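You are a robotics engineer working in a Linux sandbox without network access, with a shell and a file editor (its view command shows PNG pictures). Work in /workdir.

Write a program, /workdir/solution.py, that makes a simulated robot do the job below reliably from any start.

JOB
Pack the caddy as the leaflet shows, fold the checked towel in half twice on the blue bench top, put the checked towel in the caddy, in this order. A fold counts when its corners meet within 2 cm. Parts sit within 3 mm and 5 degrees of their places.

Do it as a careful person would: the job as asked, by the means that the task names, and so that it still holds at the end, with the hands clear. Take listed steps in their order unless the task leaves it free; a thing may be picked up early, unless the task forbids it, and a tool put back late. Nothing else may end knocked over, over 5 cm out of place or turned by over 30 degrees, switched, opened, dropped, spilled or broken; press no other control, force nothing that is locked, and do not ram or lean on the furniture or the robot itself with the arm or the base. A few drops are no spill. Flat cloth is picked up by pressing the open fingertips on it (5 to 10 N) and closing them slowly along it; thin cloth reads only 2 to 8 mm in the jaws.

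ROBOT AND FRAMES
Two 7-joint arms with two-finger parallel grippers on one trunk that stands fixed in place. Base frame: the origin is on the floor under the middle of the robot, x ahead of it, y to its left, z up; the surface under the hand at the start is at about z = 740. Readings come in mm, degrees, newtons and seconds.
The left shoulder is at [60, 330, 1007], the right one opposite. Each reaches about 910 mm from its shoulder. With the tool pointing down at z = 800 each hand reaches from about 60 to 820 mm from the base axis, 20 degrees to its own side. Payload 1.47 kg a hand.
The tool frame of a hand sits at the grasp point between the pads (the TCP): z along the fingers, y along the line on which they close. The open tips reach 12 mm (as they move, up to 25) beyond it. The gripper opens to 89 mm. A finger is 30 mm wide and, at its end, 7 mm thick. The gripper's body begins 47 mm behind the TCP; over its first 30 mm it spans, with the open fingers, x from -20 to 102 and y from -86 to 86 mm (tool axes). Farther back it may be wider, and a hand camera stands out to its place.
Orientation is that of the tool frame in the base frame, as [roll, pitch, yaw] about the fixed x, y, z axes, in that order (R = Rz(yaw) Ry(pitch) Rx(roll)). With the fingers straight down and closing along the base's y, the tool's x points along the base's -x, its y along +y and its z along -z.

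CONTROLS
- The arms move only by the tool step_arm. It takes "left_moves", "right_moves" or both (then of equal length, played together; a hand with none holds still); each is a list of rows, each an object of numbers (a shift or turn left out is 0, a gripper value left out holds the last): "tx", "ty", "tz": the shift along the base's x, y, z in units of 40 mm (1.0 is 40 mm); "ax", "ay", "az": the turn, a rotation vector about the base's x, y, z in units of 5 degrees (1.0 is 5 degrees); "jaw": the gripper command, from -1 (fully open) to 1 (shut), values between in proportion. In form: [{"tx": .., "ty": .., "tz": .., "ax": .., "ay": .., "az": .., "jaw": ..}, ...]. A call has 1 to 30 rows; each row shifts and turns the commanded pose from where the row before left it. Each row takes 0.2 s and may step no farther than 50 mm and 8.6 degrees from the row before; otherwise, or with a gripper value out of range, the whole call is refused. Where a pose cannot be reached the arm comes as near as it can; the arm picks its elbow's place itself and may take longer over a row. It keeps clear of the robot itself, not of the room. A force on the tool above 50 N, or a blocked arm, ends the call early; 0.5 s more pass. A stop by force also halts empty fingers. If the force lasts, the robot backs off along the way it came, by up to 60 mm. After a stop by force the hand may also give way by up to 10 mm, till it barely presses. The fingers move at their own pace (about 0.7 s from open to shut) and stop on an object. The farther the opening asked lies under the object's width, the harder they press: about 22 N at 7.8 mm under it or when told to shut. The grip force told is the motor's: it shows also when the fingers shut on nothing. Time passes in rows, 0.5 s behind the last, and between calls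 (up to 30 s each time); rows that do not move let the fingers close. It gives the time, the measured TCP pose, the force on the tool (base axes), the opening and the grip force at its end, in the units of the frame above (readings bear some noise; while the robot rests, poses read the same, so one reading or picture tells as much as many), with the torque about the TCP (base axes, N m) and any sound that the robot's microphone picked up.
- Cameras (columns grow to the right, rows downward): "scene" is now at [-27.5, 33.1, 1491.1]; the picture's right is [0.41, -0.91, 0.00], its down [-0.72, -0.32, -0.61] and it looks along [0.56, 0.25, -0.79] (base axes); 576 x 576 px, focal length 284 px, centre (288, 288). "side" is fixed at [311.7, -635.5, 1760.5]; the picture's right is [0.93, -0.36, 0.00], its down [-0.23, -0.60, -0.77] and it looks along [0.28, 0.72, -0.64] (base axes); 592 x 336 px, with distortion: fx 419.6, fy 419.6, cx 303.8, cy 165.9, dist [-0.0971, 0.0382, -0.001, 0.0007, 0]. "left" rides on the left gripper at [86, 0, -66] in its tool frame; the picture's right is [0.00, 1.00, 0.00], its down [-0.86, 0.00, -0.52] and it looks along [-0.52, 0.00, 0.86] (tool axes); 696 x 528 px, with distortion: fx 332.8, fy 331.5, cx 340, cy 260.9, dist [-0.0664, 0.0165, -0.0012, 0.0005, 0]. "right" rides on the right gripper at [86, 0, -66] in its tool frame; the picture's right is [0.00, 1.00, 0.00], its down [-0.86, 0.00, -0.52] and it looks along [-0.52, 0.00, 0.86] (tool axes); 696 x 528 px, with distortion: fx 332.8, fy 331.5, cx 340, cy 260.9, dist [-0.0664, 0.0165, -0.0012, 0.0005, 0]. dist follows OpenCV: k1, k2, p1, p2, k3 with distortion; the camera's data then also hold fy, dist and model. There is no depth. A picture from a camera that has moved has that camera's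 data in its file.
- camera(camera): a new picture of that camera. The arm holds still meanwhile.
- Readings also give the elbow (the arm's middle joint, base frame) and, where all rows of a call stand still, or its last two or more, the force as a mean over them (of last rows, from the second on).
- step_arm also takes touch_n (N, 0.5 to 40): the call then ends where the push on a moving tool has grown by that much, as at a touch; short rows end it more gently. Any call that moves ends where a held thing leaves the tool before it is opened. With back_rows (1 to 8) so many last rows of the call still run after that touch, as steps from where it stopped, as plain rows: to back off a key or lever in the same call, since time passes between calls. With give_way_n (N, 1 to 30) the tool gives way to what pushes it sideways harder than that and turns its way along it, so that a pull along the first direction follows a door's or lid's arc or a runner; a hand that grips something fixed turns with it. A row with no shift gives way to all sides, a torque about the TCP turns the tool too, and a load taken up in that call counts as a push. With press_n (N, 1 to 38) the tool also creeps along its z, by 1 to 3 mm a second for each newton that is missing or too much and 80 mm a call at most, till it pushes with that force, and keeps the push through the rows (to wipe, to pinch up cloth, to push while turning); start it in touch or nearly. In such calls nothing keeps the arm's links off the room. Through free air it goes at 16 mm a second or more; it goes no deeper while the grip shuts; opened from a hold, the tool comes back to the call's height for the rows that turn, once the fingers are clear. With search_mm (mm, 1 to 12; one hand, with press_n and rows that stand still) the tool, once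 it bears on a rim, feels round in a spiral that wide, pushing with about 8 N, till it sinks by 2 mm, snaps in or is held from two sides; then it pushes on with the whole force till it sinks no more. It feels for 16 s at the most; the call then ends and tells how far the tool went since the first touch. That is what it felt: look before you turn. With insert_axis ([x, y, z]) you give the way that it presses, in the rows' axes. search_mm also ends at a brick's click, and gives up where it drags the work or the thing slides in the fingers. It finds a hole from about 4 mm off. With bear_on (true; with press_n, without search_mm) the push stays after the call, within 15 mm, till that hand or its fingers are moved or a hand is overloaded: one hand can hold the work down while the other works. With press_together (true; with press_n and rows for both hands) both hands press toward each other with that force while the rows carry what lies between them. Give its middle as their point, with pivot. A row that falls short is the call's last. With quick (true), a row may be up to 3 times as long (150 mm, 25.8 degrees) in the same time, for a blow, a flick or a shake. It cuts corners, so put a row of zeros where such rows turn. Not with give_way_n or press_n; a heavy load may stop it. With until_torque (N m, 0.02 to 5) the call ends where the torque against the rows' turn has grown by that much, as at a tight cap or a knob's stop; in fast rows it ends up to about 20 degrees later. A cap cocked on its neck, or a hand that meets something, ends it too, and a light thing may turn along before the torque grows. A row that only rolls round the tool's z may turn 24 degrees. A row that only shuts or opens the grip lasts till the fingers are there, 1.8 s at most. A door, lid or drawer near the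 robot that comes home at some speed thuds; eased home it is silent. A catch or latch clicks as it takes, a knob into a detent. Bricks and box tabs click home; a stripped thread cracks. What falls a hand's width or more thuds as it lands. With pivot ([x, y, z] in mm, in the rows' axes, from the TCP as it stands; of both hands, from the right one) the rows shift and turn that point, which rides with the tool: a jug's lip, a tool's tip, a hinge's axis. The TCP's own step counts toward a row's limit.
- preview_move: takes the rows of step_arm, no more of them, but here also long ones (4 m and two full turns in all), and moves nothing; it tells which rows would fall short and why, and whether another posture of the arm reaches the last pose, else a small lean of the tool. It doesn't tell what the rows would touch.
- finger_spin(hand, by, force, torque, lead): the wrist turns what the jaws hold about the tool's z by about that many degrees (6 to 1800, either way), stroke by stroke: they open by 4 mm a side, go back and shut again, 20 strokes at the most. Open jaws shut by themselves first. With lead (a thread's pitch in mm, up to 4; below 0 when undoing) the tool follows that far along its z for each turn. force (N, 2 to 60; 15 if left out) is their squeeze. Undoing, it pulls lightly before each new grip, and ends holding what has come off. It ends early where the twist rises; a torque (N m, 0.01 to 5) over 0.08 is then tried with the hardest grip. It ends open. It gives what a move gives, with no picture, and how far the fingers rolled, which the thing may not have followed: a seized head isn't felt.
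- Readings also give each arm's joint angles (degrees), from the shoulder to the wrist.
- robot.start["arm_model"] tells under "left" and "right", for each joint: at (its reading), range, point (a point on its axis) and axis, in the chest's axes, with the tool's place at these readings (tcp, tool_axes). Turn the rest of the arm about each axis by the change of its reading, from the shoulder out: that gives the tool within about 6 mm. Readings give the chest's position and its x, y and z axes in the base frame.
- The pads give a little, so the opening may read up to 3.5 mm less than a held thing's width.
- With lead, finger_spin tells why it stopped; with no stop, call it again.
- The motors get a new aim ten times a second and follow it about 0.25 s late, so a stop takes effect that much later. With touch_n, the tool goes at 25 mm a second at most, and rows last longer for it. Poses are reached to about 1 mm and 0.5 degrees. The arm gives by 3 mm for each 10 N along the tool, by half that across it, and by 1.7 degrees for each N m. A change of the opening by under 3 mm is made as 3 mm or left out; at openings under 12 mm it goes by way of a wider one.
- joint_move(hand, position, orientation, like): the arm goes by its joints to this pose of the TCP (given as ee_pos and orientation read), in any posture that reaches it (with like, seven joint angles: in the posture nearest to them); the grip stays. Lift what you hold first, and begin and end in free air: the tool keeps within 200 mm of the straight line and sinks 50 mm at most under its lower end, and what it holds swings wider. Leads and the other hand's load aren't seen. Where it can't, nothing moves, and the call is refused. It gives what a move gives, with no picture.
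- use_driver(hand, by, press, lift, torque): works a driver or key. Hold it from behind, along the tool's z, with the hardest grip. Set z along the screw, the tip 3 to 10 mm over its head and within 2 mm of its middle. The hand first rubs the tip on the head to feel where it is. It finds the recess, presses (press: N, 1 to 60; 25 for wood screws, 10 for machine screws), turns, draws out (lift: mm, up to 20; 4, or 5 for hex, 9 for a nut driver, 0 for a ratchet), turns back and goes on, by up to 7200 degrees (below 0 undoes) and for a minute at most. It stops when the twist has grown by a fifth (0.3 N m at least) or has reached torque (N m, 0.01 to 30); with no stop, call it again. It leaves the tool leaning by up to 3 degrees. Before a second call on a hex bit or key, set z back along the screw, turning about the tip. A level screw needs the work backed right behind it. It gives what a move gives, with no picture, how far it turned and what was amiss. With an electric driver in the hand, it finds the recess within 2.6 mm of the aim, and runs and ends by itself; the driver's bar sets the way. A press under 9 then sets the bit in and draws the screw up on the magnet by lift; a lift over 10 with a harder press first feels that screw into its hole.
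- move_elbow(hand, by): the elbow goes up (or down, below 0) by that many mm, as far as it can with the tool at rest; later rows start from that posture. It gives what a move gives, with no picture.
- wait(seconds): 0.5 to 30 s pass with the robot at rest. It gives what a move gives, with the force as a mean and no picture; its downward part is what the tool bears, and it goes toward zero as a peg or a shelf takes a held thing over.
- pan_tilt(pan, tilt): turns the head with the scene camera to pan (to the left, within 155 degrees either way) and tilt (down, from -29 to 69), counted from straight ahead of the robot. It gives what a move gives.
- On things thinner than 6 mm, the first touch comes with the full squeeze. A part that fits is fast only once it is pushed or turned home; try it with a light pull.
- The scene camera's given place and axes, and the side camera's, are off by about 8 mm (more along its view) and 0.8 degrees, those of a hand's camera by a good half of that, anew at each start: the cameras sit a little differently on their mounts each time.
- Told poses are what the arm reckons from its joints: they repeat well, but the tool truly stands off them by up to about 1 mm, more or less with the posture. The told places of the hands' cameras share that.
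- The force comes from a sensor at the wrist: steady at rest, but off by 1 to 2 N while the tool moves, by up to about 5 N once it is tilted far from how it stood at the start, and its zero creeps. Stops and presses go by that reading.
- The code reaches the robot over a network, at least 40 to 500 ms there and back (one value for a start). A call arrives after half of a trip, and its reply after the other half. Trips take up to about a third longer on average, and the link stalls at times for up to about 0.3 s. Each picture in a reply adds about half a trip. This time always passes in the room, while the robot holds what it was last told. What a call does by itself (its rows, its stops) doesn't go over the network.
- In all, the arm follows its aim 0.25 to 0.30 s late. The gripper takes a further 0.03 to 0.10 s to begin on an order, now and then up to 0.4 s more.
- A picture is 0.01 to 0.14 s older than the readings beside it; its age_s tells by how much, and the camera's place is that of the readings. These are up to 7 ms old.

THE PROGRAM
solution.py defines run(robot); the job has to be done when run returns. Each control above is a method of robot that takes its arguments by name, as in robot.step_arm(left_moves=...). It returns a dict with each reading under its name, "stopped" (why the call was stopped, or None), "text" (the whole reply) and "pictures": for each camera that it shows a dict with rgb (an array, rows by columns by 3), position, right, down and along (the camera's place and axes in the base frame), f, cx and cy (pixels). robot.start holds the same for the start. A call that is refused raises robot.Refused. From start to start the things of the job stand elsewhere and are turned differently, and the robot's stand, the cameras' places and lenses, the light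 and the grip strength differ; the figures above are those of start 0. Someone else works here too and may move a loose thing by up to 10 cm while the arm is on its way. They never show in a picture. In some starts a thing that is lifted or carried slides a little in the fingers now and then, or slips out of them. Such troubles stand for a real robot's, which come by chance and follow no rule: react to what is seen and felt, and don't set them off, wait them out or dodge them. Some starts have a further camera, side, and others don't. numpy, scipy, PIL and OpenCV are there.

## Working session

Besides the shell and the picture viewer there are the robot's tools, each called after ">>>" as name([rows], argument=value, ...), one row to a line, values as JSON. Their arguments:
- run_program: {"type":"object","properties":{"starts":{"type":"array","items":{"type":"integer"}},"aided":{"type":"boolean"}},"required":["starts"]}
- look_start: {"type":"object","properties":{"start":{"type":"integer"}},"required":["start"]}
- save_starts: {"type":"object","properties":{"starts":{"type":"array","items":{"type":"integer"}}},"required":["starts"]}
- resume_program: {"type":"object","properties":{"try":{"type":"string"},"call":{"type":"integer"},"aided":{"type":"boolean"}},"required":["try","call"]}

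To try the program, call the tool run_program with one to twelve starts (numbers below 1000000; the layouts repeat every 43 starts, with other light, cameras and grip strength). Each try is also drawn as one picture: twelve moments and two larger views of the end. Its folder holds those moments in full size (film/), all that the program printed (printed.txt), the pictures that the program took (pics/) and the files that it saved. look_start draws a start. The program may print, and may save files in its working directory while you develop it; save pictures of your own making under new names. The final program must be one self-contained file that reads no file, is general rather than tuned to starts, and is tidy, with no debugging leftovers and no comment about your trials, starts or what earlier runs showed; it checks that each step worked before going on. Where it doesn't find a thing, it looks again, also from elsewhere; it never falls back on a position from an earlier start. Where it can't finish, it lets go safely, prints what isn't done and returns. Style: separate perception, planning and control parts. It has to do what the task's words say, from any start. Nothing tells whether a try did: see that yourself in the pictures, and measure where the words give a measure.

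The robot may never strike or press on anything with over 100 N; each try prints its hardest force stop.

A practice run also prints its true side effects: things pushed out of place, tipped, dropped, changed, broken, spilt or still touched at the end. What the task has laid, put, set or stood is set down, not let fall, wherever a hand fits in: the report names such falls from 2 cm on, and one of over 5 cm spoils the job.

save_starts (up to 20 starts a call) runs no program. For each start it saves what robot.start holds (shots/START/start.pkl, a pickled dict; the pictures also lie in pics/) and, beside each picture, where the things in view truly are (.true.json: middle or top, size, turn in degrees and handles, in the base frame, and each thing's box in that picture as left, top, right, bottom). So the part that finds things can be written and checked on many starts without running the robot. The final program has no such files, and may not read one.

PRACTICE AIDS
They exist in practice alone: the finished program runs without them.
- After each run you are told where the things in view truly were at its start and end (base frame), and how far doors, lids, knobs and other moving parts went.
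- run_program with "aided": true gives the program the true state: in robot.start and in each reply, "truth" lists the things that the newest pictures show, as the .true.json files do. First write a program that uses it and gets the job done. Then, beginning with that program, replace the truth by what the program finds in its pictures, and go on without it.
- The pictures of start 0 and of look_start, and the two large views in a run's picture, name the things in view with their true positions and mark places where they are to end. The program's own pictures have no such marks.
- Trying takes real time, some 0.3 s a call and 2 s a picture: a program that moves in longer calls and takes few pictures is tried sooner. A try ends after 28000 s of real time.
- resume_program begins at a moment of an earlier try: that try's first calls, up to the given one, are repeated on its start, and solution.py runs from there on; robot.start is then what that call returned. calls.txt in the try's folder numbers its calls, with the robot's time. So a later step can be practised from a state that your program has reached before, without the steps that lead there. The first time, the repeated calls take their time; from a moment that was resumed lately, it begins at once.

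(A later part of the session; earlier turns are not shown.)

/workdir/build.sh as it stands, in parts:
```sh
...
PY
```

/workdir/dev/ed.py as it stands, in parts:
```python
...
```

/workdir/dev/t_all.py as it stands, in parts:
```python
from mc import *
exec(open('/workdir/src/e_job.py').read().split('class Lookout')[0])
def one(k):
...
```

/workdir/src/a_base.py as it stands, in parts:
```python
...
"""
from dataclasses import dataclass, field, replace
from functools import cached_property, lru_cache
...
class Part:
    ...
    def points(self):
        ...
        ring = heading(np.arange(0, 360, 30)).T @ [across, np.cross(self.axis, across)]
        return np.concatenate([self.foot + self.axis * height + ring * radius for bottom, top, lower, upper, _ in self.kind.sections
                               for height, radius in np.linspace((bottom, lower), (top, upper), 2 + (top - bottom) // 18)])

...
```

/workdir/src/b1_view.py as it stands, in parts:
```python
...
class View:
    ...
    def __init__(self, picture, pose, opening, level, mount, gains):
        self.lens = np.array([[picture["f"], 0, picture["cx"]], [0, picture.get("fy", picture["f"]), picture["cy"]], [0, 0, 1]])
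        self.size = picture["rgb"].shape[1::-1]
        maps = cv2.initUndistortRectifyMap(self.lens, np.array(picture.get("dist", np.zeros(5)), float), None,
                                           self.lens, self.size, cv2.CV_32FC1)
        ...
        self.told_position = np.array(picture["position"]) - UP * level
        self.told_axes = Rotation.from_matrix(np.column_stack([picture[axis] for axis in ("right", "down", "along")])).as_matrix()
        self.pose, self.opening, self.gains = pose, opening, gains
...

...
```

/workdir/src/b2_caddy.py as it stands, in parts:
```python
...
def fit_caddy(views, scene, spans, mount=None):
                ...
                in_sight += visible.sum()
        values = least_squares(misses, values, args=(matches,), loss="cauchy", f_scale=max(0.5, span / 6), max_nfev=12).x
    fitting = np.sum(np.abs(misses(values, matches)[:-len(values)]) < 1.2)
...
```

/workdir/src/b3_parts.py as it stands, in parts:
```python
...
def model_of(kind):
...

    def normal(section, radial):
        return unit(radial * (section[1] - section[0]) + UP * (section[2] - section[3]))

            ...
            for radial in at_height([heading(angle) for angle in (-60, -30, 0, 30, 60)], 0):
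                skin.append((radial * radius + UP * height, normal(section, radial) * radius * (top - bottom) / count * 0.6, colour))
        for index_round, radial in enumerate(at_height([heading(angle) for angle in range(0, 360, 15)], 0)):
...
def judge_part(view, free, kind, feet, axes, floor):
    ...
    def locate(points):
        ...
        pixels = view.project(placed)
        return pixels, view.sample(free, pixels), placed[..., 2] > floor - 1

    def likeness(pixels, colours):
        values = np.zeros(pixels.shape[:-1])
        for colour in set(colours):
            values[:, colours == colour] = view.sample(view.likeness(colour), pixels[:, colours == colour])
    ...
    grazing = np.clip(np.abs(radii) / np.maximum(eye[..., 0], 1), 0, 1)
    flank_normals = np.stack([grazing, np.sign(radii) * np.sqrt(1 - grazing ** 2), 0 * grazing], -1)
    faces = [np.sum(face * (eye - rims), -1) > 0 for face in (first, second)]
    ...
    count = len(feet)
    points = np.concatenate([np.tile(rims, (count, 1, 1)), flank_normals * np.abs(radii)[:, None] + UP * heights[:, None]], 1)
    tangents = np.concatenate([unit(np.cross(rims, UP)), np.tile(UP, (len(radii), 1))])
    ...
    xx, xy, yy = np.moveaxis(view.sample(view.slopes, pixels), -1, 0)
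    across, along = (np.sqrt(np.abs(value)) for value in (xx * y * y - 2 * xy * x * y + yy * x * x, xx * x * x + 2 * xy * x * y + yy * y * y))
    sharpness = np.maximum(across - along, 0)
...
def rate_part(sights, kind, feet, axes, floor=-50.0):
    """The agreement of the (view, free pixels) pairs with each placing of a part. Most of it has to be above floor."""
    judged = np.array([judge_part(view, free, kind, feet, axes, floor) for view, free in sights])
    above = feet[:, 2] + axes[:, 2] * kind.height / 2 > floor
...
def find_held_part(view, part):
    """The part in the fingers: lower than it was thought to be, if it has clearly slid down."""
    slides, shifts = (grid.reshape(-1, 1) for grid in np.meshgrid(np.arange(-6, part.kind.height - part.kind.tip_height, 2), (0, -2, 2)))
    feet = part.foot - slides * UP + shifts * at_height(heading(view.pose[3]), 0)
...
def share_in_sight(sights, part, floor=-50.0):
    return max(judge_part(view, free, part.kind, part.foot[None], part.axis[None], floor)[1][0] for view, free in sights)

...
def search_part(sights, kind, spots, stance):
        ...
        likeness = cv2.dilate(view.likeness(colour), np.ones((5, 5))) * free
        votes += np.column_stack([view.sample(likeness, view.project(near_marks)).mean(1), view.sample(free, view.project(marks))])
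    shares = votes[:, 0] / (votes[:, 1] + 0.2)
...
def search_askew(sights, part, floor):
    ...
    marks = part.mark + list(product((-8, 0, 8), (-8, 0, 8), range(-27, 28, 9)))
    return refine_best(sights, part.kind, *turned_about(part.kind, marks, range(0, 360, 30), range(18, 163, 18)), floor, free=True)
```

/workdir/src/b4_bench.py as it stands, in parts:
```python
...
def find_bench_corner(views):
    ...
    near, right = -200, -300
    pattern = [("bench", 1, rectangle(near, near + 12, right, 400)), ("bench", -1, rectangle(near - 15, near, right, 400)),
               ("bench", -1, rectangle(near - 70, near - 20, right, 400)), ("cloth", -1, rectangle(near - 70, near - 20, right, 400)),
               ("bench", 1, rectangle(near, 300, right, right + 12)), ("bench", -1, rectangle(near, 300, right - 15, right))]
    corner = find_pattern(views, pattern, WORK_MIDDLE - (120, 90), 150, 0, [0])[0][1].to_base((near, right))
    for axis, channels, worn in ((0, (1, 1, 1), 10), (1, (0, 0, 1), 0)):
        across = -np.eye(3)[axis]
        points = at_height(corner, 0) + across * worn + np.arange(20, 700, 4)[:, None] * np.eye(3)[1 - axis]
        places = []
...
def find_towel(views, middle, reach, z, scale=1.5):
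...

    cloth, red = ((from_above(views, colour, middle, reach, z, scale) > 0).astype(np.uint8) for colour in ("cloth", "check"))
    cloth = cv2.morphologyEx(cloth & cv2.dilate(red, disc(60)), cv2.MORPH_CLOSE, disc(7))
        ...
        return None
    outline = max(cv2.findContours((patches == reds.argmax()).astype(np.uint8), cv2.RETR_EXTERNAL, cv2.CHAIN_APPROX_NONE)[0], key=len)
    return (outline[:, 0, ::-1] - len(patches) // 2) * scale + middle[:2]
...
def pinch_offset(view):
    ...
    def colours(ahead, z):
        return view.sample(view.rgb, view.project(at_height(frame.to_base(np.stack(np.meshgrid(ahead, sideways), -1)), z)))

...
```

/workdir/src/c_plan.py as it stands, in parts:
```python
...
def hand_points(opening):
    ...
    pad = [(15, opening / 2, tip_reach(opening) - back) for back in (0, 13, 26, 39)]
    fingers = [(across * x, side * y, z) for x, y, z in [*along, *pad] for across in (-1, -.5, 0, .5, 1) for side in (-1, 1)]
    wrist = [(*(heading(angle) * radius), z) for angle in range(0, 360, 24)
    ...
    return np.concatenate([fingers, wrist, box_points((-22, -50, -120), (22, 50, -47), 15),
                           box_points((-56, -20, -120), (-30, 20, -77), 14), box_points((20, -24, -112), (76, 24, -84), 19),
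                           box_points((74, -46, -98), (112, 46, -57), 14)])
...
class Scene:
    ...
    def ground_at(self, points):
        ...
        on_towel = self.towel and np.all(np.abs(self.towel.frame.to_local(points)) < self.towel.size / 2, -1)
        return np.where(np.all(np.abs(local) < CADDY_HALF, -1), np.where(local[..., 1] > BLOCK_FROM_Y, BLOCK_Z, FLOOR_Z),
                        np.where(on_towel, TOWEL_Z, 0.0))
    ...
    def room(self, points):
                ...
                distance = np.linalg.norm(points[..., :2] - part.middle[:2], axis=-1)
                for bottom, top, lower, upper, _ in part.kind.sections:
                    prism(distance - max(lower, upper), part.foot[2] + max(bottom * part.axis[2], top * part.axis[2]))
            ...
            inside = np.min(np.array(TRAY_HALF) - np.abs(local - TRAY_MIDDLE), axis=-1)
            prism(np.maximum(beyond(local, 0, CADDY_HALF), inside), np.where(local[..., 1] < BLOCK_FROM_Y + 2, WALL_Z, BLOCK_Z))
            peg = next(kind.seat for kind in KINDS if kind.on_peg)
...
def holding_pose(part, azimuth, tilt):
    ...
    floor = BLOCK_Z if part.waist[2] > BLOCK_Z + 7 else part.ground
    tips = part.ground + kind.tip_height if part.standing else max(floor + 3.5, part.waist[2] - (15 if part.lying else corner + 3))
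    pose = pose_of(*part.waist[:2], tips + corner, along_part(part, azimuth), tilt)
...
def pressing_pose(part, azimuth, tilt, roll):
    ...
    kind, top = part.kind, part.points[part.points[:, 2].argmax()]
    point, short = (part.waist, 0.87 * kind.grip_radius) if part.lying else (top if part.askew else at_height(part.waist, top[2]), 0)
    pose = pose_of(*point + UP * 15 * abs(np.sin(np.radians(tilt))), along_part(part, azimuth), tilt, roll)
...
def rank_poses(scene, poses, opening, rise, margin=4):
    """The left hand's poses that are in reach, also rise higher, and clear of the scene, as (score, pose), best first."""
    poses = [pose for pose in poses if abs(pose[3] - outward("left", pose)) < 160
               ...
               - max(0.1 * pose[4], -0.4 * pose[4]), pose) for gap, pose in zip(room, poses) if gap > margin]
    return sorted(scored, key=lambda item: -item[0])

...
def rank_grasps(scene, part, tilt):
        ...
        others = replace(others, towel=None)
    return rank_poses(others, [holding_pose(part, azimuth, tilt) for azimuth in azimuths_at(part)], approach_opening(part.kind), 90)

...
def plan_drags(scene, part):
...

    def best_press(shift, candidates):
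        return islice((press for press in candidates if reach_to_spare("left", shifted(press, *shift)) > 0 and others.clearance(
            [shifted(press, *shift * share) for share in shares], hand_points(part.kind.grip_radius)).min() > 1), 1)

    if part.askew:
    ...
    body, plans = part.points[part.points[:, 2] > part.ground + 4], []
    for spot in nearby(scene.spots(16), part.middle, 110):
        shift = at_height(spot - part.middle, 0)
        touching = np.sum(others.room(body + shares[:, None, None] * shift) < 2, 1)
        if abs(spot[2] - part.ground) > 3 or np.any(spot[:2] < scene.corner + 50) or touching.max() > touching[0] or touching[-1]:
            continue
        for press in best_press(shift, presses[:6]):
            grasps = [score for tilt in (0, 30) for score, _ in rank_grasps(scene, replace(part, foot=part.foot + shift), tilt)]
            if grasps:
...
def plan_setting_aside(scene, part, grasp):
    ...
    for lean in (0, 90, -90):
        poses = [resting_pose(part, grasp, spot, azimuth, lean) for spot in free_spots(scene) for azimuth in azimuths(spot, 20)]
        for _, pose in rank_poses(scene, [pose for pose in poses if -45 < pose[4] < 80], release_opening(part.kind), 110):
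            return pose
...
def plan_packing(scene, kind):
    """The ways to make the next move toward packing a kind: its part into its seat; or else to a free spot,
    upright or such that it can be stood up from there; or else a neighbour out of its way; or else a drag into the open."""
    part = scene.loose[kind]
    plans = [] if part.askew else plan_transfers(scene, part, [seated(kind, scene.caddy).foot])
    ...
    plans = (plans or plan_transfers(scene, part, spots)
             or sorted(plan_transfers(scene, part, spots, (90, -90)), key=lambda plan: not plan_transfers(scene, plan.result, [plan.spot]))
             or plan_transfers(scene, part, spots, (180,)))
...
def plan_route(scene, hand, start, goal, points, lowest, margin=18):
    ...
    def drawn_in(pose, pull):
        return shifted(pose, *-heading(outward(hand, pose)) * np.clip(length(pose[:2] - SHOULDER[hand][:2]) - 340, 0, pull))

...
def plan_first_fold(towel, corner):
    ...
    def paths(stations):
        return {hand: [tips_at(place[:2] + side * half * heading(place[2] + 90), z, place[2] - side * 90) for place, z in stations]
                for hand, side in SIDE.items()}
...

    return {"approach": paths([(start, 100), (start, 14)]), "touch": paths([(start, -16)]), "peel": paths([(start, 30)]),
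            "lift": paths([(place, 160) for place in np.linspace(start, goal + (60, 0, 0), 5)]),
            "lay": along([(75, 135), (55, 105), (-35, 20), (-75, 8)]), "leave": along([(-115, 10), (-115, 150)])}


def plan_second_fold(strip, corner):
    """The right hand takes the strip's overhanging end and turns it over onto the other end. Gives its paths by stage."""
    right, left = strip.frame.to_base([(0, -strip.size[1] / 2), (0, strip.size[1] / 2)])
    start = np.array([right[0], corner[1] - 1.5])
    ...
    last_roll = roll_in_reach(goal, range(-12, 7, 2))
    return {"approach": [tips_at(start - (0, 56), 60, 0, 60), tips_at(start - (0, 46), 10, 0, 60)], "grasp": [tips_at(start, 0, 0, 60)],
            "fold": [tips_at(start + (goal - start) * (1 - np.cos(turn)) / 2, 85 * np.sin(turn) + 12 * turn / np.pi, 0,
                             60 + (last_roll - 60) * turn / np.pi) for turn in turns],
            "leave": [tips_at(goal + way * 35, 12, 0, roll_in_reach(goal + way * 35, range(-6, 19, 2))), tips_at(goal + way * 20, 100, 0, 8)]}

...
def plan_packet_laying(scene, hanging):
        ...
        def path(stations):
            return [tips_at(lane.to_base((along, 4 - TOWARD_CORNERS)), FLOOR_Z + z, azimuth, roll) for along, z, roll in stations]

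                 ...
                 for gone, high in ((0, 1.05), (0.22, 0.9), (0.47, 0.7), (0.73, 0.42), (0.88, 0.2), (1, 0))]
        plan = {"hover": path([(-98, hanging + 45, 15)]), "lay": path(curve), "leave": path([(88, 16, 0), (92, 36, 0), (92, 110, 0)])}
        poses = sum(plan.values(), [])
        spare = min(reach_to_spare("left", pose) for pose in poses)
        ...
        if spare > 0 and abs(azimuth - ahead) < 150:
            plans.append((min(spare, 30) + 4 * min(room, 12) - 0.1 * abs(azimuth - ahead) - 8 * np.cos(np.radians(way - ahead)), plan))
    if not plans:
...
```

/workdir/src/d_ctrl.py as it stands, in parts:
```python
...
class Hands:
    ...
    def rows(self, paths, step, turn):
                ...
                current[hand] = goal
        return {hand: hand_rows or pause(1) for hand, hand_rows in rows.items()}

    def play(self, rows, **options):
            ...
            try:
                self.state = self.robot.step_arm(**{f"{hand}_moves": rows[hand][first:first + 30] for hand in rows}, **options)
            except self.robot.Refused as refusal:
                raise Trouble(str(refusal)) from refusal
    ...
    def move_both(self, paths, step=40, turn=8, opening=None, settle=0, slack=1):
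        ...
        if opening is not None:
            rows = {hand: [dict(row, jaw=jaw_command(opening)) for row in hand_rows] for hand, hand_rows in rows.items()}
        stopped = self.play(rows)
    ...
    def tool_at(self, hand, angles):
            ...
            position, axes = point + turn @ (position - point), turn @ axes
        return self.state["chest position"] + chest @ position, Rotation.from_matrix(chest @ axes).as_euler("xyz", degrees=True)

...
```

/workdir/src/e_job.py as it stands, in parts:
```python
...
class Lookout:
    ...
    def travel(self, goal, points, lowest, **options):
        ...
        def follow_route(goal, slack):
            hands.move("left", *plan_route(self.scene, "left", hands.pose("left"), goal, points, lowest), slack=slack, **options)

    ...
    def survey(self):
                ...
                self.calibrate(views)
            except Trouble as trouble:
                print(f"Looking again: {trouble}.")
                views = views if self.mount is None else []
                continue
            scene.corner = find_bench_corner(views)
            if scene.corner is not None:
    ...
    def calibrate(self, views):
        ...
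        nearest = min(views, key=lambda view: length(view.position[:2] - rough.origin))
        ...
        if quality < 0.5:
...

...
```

```bash
cd /workdir; cp solution.py dev/solution_063.py; cat > dev/tidy64.py <<'EOF'
import re,glob
def brk(f,line_start,at,align_to=None,indent=None):
    """break the unique long line that contains line_start before the text `at`; align under the open bracket"""
    p='/workdir/src/'+f; L=open(p).read().split('\n')
    idx=[i for i,l in enumerate(L) if line_start in l and len(l)>120]
    assert len(idx)==1,(f,line_start,idx)
    i=idx[0]; l=L[i]; assert l.count(at)==1,(l,at,l.count(at)); k=l.index(at)
    head=l[:k].rstrip()
    stack=[]; q=None
    for j,c in enumerate(head):
        if q: q=None if c==q else q
        elif c=='"': q=c
        elif c in '([{': stack.append(j)
        elif c in ')]}' and stack: stack.pop()
    ind=indent if indent is not None else (stack[-1]+1 if stack else len(l)-len(l.lstrip()))
    L[i:i+1]=[head,' '*ind+l[k:]]
    open(p,'w').write('\n'.join(L))
from ed import edit
brk('a_base.py','return np.concatenate([self.foot + self.axis * height','for bottom, top')
brk('a_base.py','for height, radius in np.linspace','2 + (top')
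edit('src/b1_view.py',
('''        self.lens = np.array([[picture["f"], 0, picture["cx"]], [0, picture.get("fy", picture["f"]), picture["cy"]], [0, 0, 1]])''',
'''        self.lens = np.array([[picture["f"], 0, picture["cx"]],
                              [0, picture.get("fy", picture["f"]), picture["cy"]],
                              [0, 0, 1]])'''),
('''        self.told_axes = Rotation.from_matrix(np.column_stack([picture[axis] for axis in ("right", "down", "along")])).as_matrix()''',
'''        axes = np.column_stack([picture[axis] for axis in ("right", "down", "along")])
        self.told_axes = Rotation.from_matrix(axes).as_matrix()'''))
brk('b2_caddy.py','values = least_squares','max_nfev')
brk('b3_parts.py','skin.append((radial * radius','normal(section')
brk('b3_parts.py','points = np.concatenate([np.tile(rims','flank_normals')
brk('b3_parts.py','across, along = (np.sqrt','xx * x * x + 2')
edit('src/b3_parts.py',
('''    slides, shifts = (grid.reshape(-1, 1) for grid in np.meshgrid(np.arange(-6, part.kind.height - part.kind.tip_height, 2), (0, -2, 2)))''',
'''    possible_slides = np.arange(-6, part.kind.height - part.kind.tip_height, 2)
    slides, shifts = (grid.reshape(-1, 1) for grid in np.meshgrid(possible_slides, (0, -2, 2)))'''),
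('''    return refine_best(sights, part.kind, *turned_about(part.kind, marks, range(0, 360, 30), range(18, 163, 18)), floor, free=True)''',
'''    feet, axes = turned_about(part.kind, marks, range(0, 360, 30), range(18, 163, 18))
    return refine_best(sights, part.kind, feet, axes, floor, free=True)'''))
brk('b3_parts.py','return max(judge_part','for view, free')
brk('b3_parts.py','votes += np.column_stack','view.sample(free')
edit('src/b4_bench.py',
(('''    pattern = [("bench", 1, rectangle(near, near + 12''','''    corner = find_pattern'''),
'''    pattern = [("bench", 1, rectangle(near, near + 12, right, 400)),
               ("bench", -1, rectangle(near - 15, near, right, 400)),
               ("bench", -1, rectangle(near - 70, near - 20, right, 400)),
               ("cloth", -1, rectangle(near - 70, near - 20, right, 400)),
               ("bench", 1, rectangle(near, 300, right, right + 12)),
               ("bench", -1, rectangle(near, 300, right - 15, right))]
'''),
('''    outline = max(cv2.findContours((patches == reds.argmax()).astype(np.uint8), cv2.RETR_EXTERNAL, cv2.CHAIN_APPROX_NONE)[0], key=len)''',
'''    towel = (patches == reds.argmax()).astype(np.uint8)
    outline = max(cv2.findContours(towel, cv2.RETR_EXTERNAL, cv2.CHAIN_APPROX_NONE)[0], key=len)'''),
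('''        return view.sample(view.rgb, view.project(at_height(frame.to_base(np.stack(np.meshgrid(ahead, sideways), -1)), z)))''',
'''        points = frame.to_base(np.stack(np.meshgrid(ahead, sideways), -1))
        return view.sample(view.rgb, view.project(at_height(points, z)))'''))
brk('b4_bench.py','cloth, red = (','for colour in')
brk('c_plan.py','fingers = [(across','for across in')
brk('c_plan.py','box_points((-56, -20, -120)','box_points((20, -24')
brk('c_plan.py','return np.where(np.all(np.abs(local) < CADDY_HALF','np.where(local[..., 1]')
brk('c_plan.py','prism(np.maximum(beyond(local, 0, CADDY_HALF)','np.where(local')
edit('src/c_plan.py',
('''    tips = part.ground + kind.tip_height if part.standing else max(floor + 3.5, part.waist[2] - (15 if part.lying else corner + 3))''',
'''    under_waist = max(floor + 3.5, part.waist[2] - (15 if part.lying else corner + 3))
    tips = part.ground + kind.tip_height if part.standing else under_waist'''),
('''    point, short = (part.waist, 0.87 * kind.grip_radius) if part.lying else (top if part.askew else at_height(part.waist, top[2]), 0)''',
'''    point = part.waist if part.lying else top if part.askew else at_height(part.waist, top[2])
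    short = 0.87 * kind.grip_radius if part.lying else 0'''),
('''    """The left hand's poses that are in reach, also rise higher, and clear of the scene, as (score, pose), best first."""''',
'''    """The left hand's poses that are in reach, also rise higher, and clear of the scene.
    Gives (score, pose), best first."""'''),
('''    return rank_poses(others, [holding_pose(part, azimuth, tilt) for azimuth in azimuths_at(part)], approach_opening(part.kind), 90)''',
'''    poses = [holding_pose(part, azimuth, tilt) for azimuth in azimuths_at(part)]
    return rank_poses(others, poses, approach_opening(part.kind), 90)'''),
('''    def best_press(shift, candidates):
        return islice((press for press in candidates if reach_to_spare("left", shifted(press, *shift)) > 0 and others.clearance(
            [shifted(press, *shift * share) for share in shares], hand_points(part.kind.grip_radius)).min() > 1), 1)
''','''    def is_free(press, shift):
        way = [shifted(press, *shift * share) for share in shares]
        return reach_to_spare("left", way[-1]) > 0 and others.clearance(way, hand_points(part.kind.grip_radius)).min() > 1

    def best_press(shift, candidates):
        return islice((press for press in candidates if is_free(press, shift)), 1)
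'''),
('''        if abs(spot[2] - part.ground) > 3 or np.any(spot[:2] < scene.corner + 50) or touching.max() > touching[0] or touching[-1]:
''','''        blocked = touching.max() > touching[0] or touching[-1]
        if blocked or abs(spot[2] - part.ground) > 3 or np.any(spot[:2] < scene.corner + 50):
'''),
('''            grasps = [score for tilt in (0, 30) for score, _ in rank_grasps(scene, replace(part, foot=part.foot + shift), tilt)]''',
'''            dragged = replace(part, foot=part.foot + shift)
            grasps = [score for tilt in (0, 30) for score, _ in rank_grasps(scene, dragged, tilt)]'''),
('''        for _, pose in rank_poses(scene, [pose for pose in poses if -45 < pose[4] < 80], release_opening(part.kind), 110):''',
'''        poses = [pose for pose in poses if -45 < pose[4] < 80]
        for _, pose in rank_poses(scene, poses, release_opening(part.kind), 110):'''),
('''    upright or such that it can be stood up from there; or else a neighbour out of its way; or else a drag into the open."""''',
'''    upright or such that it can be stood up from there; or else a neighbour out of its way; or else a drag into
    the open."""'''),
('''        return shifted(pose, *-heading(outward(hand, pose)) * np.clip(length(pose[:2] - SHOULDER[hand][:2]) - 340, 0, pull))''',
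'''        distance = np.clip(length(pose[:2] - SHOULDER[hand][:2]) - 340, 0, pull)
        return shifted(pose, *-heading(outward(hand, pose)) * distance)'''),
('''    """The right hand takes the strip's overhanging end and turns it over onto the other end. Gives its paths by stage."""''',
'''    """The right hand takes the strip's overhanging end and turns it over onto the other end.
    Gives its paths by stage."""'''),
('''            plans.append((min(spare, 30) + 4 * min(room, 12) - 0.1 * abs(azimuth - ahead) - 8 * np.cos(np.radians(way - ahead)), plan))''',
'''            score = min(spare, 30) + 4 * min(room, 12) - 0.1 * abs(azimuth - ahead) - 8 * np.cos(np.radians(way - ahead))
            plans.append((score, plan))'''),
('''    return {"approach": paths([(start, 100), (start, 14)]), "touch": paths([(start, -16)]), "peel": paths([(start, 30)]),
''','''    return {"approach": paths([(start, 100), (start, 14)]),
            "touch": paths([(start, -16)]),
            "peel": paths([(start, 30)]),
'''),
('''(-75, 8)]), "leave"''','''(-75, 8)]),
            "leave"'''),
('''        plan = {"hover": path([(-98, hanging + 45, 15)]), "lay": path(curve), "leave"''','''        plan = {"hover": path([(-98, hanging + 45, 15)]), "lay": path(curve),
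                "leave"'''),
)
brk('c_plan.py','poses = [resting_pose(part, grasp, spot, azimuth, lean) for spot in free','for spot in')
brk('c_plan.py','or sorted(plan_transfers(scene, part, spots, (90','key=lambda')
brk('c_plan.py','return {hand: [tips_at(place[:2]','for place, z in')
brk('c_plan.py','return {"approach": [tips_at(start - (0, 56)','"grasp"')
brk('c_plan.py','"leave": [tips_at(goal + way * 35','tips_at(goal + way * 20')
brk('c_plan.py','return [tips_at(lane.to_base','for along, z')
edit('src/d_ctrl.py',
('''            try:
                self.state = self.robot.step_arm(**{f"{hand}_moves": rows[hand][first:first + 30] for hand in rows}, **options)''',
'''            moves = {f"{hand}_moves": rows[hand][first:first + 30] for hand in rows}
            try:
                self.state = self.robot.step_arm(**moves, **options)'''),
('''        return self.state["chest position"] + chest @ position, Rotation.from_matrix(chest @ axes).as_euler("xyz", degrees=True)''',
'''        orientation = Rotation.from_matrix(chest @ axes).as_euler("xyz", degrees=True)
        return self.state["chest position"] + chest @ position, orientation'''))
brk('d_ctrl.py','rows = {hand: [dict(row, jaw','for hand, hand_rows')
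edit('src/e_job.py',
('''            hands.move("left", *plan_route(self.scene, "left", hands.pose("left"), goal, points, lowest), slack=slack, **options)''',
'''            route = plan_route(self.scene, "left", hands.pose("left"), goal, points, lowest)
            hands.move("left", *route, slack=slack, **options)'''),
(('''        scene.caddy, _, mount, quality = max((fit_caddy([nearest]''','''        if quality < 0.5:'''),
'''        both_ways = [Scene(caddy=replace(rough, yaw=rough.yaw + turn)) for turn in (0, 180)]
        fits = [fit_caddy([nearest], guess, (20, 14, 10, 6, 4), np.zeros(6)) for guess in both_ways]
        scene.caddy, _, mount, quality = max(fits, key=lambda fit: fit[3])
'''),
('''                spots = scene.spots(4)
                self.find_parts(views, [kind], spots if reach == np.inf else nearby(spots, near, reach), enough=np.inf, least=FAINT)''',
'''                spots = scene.spots(4) if reach == np.inf else nearby(scene.spots(4), near, reach)
                self.find_parts(views, [kind], spots, enough=np.inf, least=FAINT)'''),
('''        found = quality > 0.45 and outline_caddy(views, caddy.origin, 0, [caddy.yaw])[0] > 0.15 if moved else quality > 0.36
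''','''        found = quality > 0.36
        if moved:
            found = quality > 0.45 and outline_caddy(views, caddy.origin, 0, [caddy.yaw])[0] > 0.15
'''),
('''        rating, found = refine_part(sights_of(views, scene.without(kind).parts, part.middle), scene.loose.get(kind, part))''',
'''        sights = sights_of(views, scene.without(kind).parts, part.middle)
        rating, found = refine_part(sights, scene.loose.get(kind, part))'''),
('''        self.hands.move("right", pose_of(pose[0], pose[1] - 60, max(pose[2], 200), pose[3]), RIGHT_REST, opening=FULL_OPENING)''',
'''        above = pose_of(pose[0], pose[1] - 60, max(pose[2], 200), pose[3])
        self.hands.move("right", above, RIGHT_REST, opening=FULL_OPENING)'''),
('''                if shows_all_round(views, outline, z):
                    return Cloth.around(outline, yaw)
            near =''','''                if outline is None:
                    continue
                if shows_all_round(views, outline, z):
                    return Cloth.around(outline, yaw)
            near ='''),
)
brk('e_job.py','towel = box_points((TOWARD','(TOWARD_CORNERS + 72')
EOF
cd dev; ./py tidy64.py; cd ..; awk 'length>120 {print FILENAME":"FNR": "$0}' src/*.py
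```

```text
src/c_plan.py:278:         return reach_to_spare("left", way[-1]) > 0 and others.clearance(way, hand_points(part.kind.grip_radius)).min() > 1
src/c_plan.py:477:             score = min(spare, 30) + 4 * min(room, 12) - 0.1 * abs(azimuth - ahead) - 8 * np.cos(np.radians(way - ahead))
```

```bash
cd /workdir; cat > dev/tidy64b.py <<'EOF'
from ed import edit
edit('src/c_plan.py',
('''        way = [shifted(press, *shift * share) for share in shares]
        return reach_to_spare("left", way[-1]) > 0 and others.clearance(way, hand_points(part.kind.grip_radius)).min() > 1
''','''        way, points = [shifted(press, *shift * share) for share in shares], hand_points(part.kind.grip_radius)
        return reach_to_spare("left", way[-1]) > 0 and others.clearance(way, points).min() > 1
'''),
('''            score = min(spare, 30) + 4 * min(room, 12) - 0.1 * abs(azimuth - ahead) - 8 * np.cos(np.radians(way - ahead))
            plans.append((score, plan))''',
'''            awkwardness = 0.1 * abs(azimuth - ahead) + 8 * np.cos(np.radians(way - ahead))
            plans.append((min(spare, 30) + 4 * min(room, 12) - awkwardness, plan))'''))
edit('src/a_base.py',('from dataclasses import','from contextlib import suppress\nfrom dataclasses import'))
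edit('src/e_job.py',
('''            if len(self.scene.packed) == len(KINDS):
                return

''','''            if len(self.scene.packed) == len(KINDS):
                return
        raise Trouble("not all of the parts are in their seats")

'''),
('''    except Trouble as trouble:
        print(f"Giving up: {trouble}.")
        for hand in SIDE:
            hands.put_down(hand)
''','''    except (Trouble, ValueError, IndexError) as trouble:
        print(f"Giving up: {trouble}.")
        for hand in SIDE:
            with suppress(Trouble):
                hands.put_down(hand)
'''))
EOF
cd dev; ./py tidy64b.py; cd ..; ./build.sh final; awk 'length>120' solution.py | wc -l
python - <<'EOF'
import ast,difflib
a=ast.unparse(ast.parse(open('/workdir/dev/solution_063.py').read())).split('\n')
b=ast.unparse(ast.parse(open('/workdir/solution.py').read())).split('\n')
for l in difflib.unified_diff(a,b,lineterm='',n=0):
    if not l.startswith('@@'): print(l[:200])
EOF
grep -n "truth\|open(\|debug\|start0\|aided" solution.py; python -c "import solution; print('ok')"
```

```text
2057 lines
0
--- 
+++ 
+from contextlib import suppress
-        self.told_axes = Rotation.from_matrix(np.column_stack([picture[axis] for axis in ('right', 'down', 'along')])).as_matrix()
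+        axes = np.column_stack([picture[axis] for axis in ('right', 'down', 'along')])
+        self.told_axes = Rotation.from_matrix(axes).as_matrix()
-    slides, shifts = (grid.reshape(-1, 1) for grid in np.meshgrid(np.arange(-6, part.kind.height - part.kind.tip_height, 2), (0, -2, 2)))
+    possible_slides = np.arange(-6, part.kind.height - part.kind.tip_height, 2)
+    slides, shifts = (grid.reshape(-1, 1) for grid in np.meshgrid(possible_slides, (0, -2, 2)))
-    return refine_best(sights, part.kind, *turned_about(part.kind, marks, range(0, 360, 30), range(18, 163, 18)), floor, free=True)
+    feet, axes = turned_about(part.kind, marks, range(0, 360, 30), range(18, 163, 18))
+    return refine_best(sights, part.kind, feet, axes, floor, free=True)
-    outline = max(cv2.findContours((patches == reds.argmax()).astype(np.uint8), cv2.RETR_EXTERNAL, cv2.CHAIN_APPROX_NONE)[0], key=len)
+    towel = (patches == reds.argmax()).astype(np.uint8)
+    outline = max(cv2.findContours(towel, cv2.RETR_EXTERNAL, cv2.CHAIN_APPROX_NONE)[0], key=len)
-        return view.sample(view.rgb, view.project(at_height(frame.to_base(np.stack(np.meshgrid(ahead, sideways), -1)), z)))
+        points = frame.to_base(np.stack(np.meshgrid(ahead, sideways), -1))
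+        return view.sample(view.rgb, view.project(at_height(points, z)))
-    tips = part.ground + kind.tip_height if part.standing else max(floor + 3.5, part.waist[2] - (15 if part.lying else corner + 3))
+    under_waist = max(floor + 3.5, part.waist[2] - (15 if part.lying else corner + 3))
+    tips = part.ground + kind.tip_height if part.standing else under_waist
-    point, short = (part.waist, 0.87 * kind.grip_radius) if part.lying else (top if part.askew else at_height(part.waist, top[2]), 0)
+    point = part.waist if part.lying else top if part.askew else at_height(part.waist, top[2])
+    short = 0.87 * kind.grip_radius if part.lying else 0
-    """The left hand's poses that are in reach, also rise higher, and clear of the scene, as (score, pose), best first."""
+    """The left hand's poses that are in reach, also rise higher, and clear of the scene.
+    Gives (score, pose), best first."""
-    return rank_poses(others, [holding_pose(part, azimuth, tilt) for azimuth in azimuths_at(part)], approach_opening(part.kind), 90)
+    poses = [holding_pose(part, azimuth, tilt) for azimuth in azimuths_at(part)]
+    return rank_poses(others, poses, approach_opening(part.kind), 90)
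+    def is_free(press, shift):
+        way, points = ([shifted(press, *shift * share) for share in shares], hand_points(part.kind.grip_radius))
+        return reach_to_spare('left', way[-1]) > 0 and others.clearance(way, points).min() > 1
+
-        return islice((press for press in candidates if reach_to_spare('left', shifted(press, *shift)) > 0 and others.clearance([shifted(press, *shift * share) for share in shares], hand_points(part.
+        return islice((press for press in candidates if is_free(press, shift)), 1)
-        if abs(spot[2] - part.ground) > 3 or np.any(spot[:2] < scene.corner + 50) or touching.max() > touching[0] or touching[-1]:
+        blocked = touching.max() > touching[0] or touching[-1]
+        if blocked or abs(spot[2] - part.ground) > 3 or np.any(spot[:2] < scene.corner + 50):
-            grasps = [score for tilt in (0, 30) for score, _ in rank_grasps(scene, replace(part, foot=part.foot + shift), tilt)]
+            dragged = replace(part, foot=part.foot + shift)
+            grasps = [score for tilt in (0, 30) for score, _ in rank_grasps(scene, dragged, tilt)]
-        for _, pose in rank_poses(scene, [pose for pose in poses if -45 < pose[4] < 80], release_opening(part.kind), 110):
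+        poses = [pose for pose in poses if -45 < pose[4] < 80]
+        for _, pose in rank_poses(scene, poses, release_opening(part.kind), 110):
-    upright or such that it can be stood up from there; or else a neighbour out of its way; or else a drag into the open."""
+    upright or such that it can be stood up from there; or else a neighbour out of its way; or else a drag into
+    the open."""
-        return shifted(pose, *-heading(outward(hand, pose)) * np.clip(length(pose[:2] - SHOULDER[hand][:2]) - 340, 0, pull))
+        distance = np.clip(length(pose[:2] - SHOULDER[hand][:2]) - 340, 0, pull)
+        return shifted(pose, *-heading(outward(hand, pose)) * distance)
-    """The right hand takes the strip's overhanging end and turns it over onto the other end. Gives its paths by stage."""
+    """The right hand takes the strip's overhanging end and turns it over onto the other end.
+    Gives its paths by stage."""
-            plans.append((min(spare, 30) + 4 * min(room, 12) - 0.1 * abs(azimuth - ahead) - 8 * np.cos(np.radians(way - ahead)), plan))
+            awkwardness = 0.1 * abs(azimuth - ahead) + 8 * np.cos(np.radians(way - ahead))
+            plans.append((min(spare, 30) + 4 * min(room, 12) - awkwardness, plan))
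+            moves = {f'{hand}_moves': rows[hand][first:first + 30] for hand in rows}
-                self.state = self.robot.step_arm(**{f'{hand}_moves': rows[hand][first:first + 30] for hand in rows}, **options)
+                self.state = self.robot.step_arm(**moves, **options)
-        return (self.state['chest position'] + chest @ position, Rotation.from_matrix(chest @ axes).as_euler('xyz', degrees=True))
+        orientation = Rotation.from_matrix(chest @ axes).as_euler('xyz', degrees=True)
+        return (self.state['chest position'] + chest @ position, orientation)
-            hands.move('left', *plan_route(self.scene, 'left', hands.pose('left'), goal, points, lowest), slack=slack, **options)
+            route = plan_route(self.scene, 'left', hands.pose('left'), goal, points, lowest)
+            hands.move('left', *route, slack=slack, **options)
-        scene.caddy, _, mount, quality = max((fit_caddy([nearest], Scene(caddy=replace(rough, yaw=rough.yaw + turn)), (20, 14, 10, 6, 4), np.zeros(6)) for turn in (0, 180)), key=lambda fit: fit[3])
+        both_ways = [Scene(caddy=replace(rough, yaw=rough.yaw + turn)) for turn in (0, 180)]
+        fits = [fit_caddy([nearest], guess, (20, 14, 10, 6, 4), np.zeros(6)) for guess in both_ways]
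+        scene.caddy, _, mount, quality = max(fits, key=lambda fit: fit[3])
-                spots = scene.spots(4)
-                self.find_parts(views, [kind], spots if reach == np.inf else nearby(spots, near, reach), enough=np.inf, least=FAINT)
+                spots = scene.spots(4) if reach == np.inf else nearby(scene.spots(4), near, reach)
+                self.find_parts(views, [kind], spots, enough=np.inf, least=FAINT)
-        found = quality > 0.45 and outline_caddy(views, caddy.origin, 0, [caddy.yaw])[0] > 0.15 if moved else quality > 0.36
+        found = quality > 0.36
+        if moved:
+            found = quality > 0.45 and outline_caddy(views, caddy.origin, 0, [caddy.yaw])[0] > 0.15
+                if outline is None:
+                    continue
+        raise Trouble('not all of the parts are in their seats')
-        rating, found = refine_part(sights_of(views, scene.without(kind).parts, part.middle), scene.loose.get(kind, part))
+        sights = sights_of(views, scene.without(kind).parts, part.middle)
+        rating, found = refine_part(sights, scene.loose.get(kind, part))
-        self.hands.move('right', pose_of(pose[0], pose[1] - 60, max(pose[2], 200), pose[3]), RIGHT_REST, opening=FULL_OPENING)
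+        above = pose_of(pose[0], pose[1] - 60, max(pose[2], 200), pose[3])
+        self.hands.move('right', above, RIGHT_REST, opening=FULL_OPENING)
-    except Trouble as trouble:
+    except (Trouble, ValueError, IndexError) as trouble:
-            hands.put_down(hand)
+            with suppress(Trouble):
+                hands.put_down(hand)
ok
```

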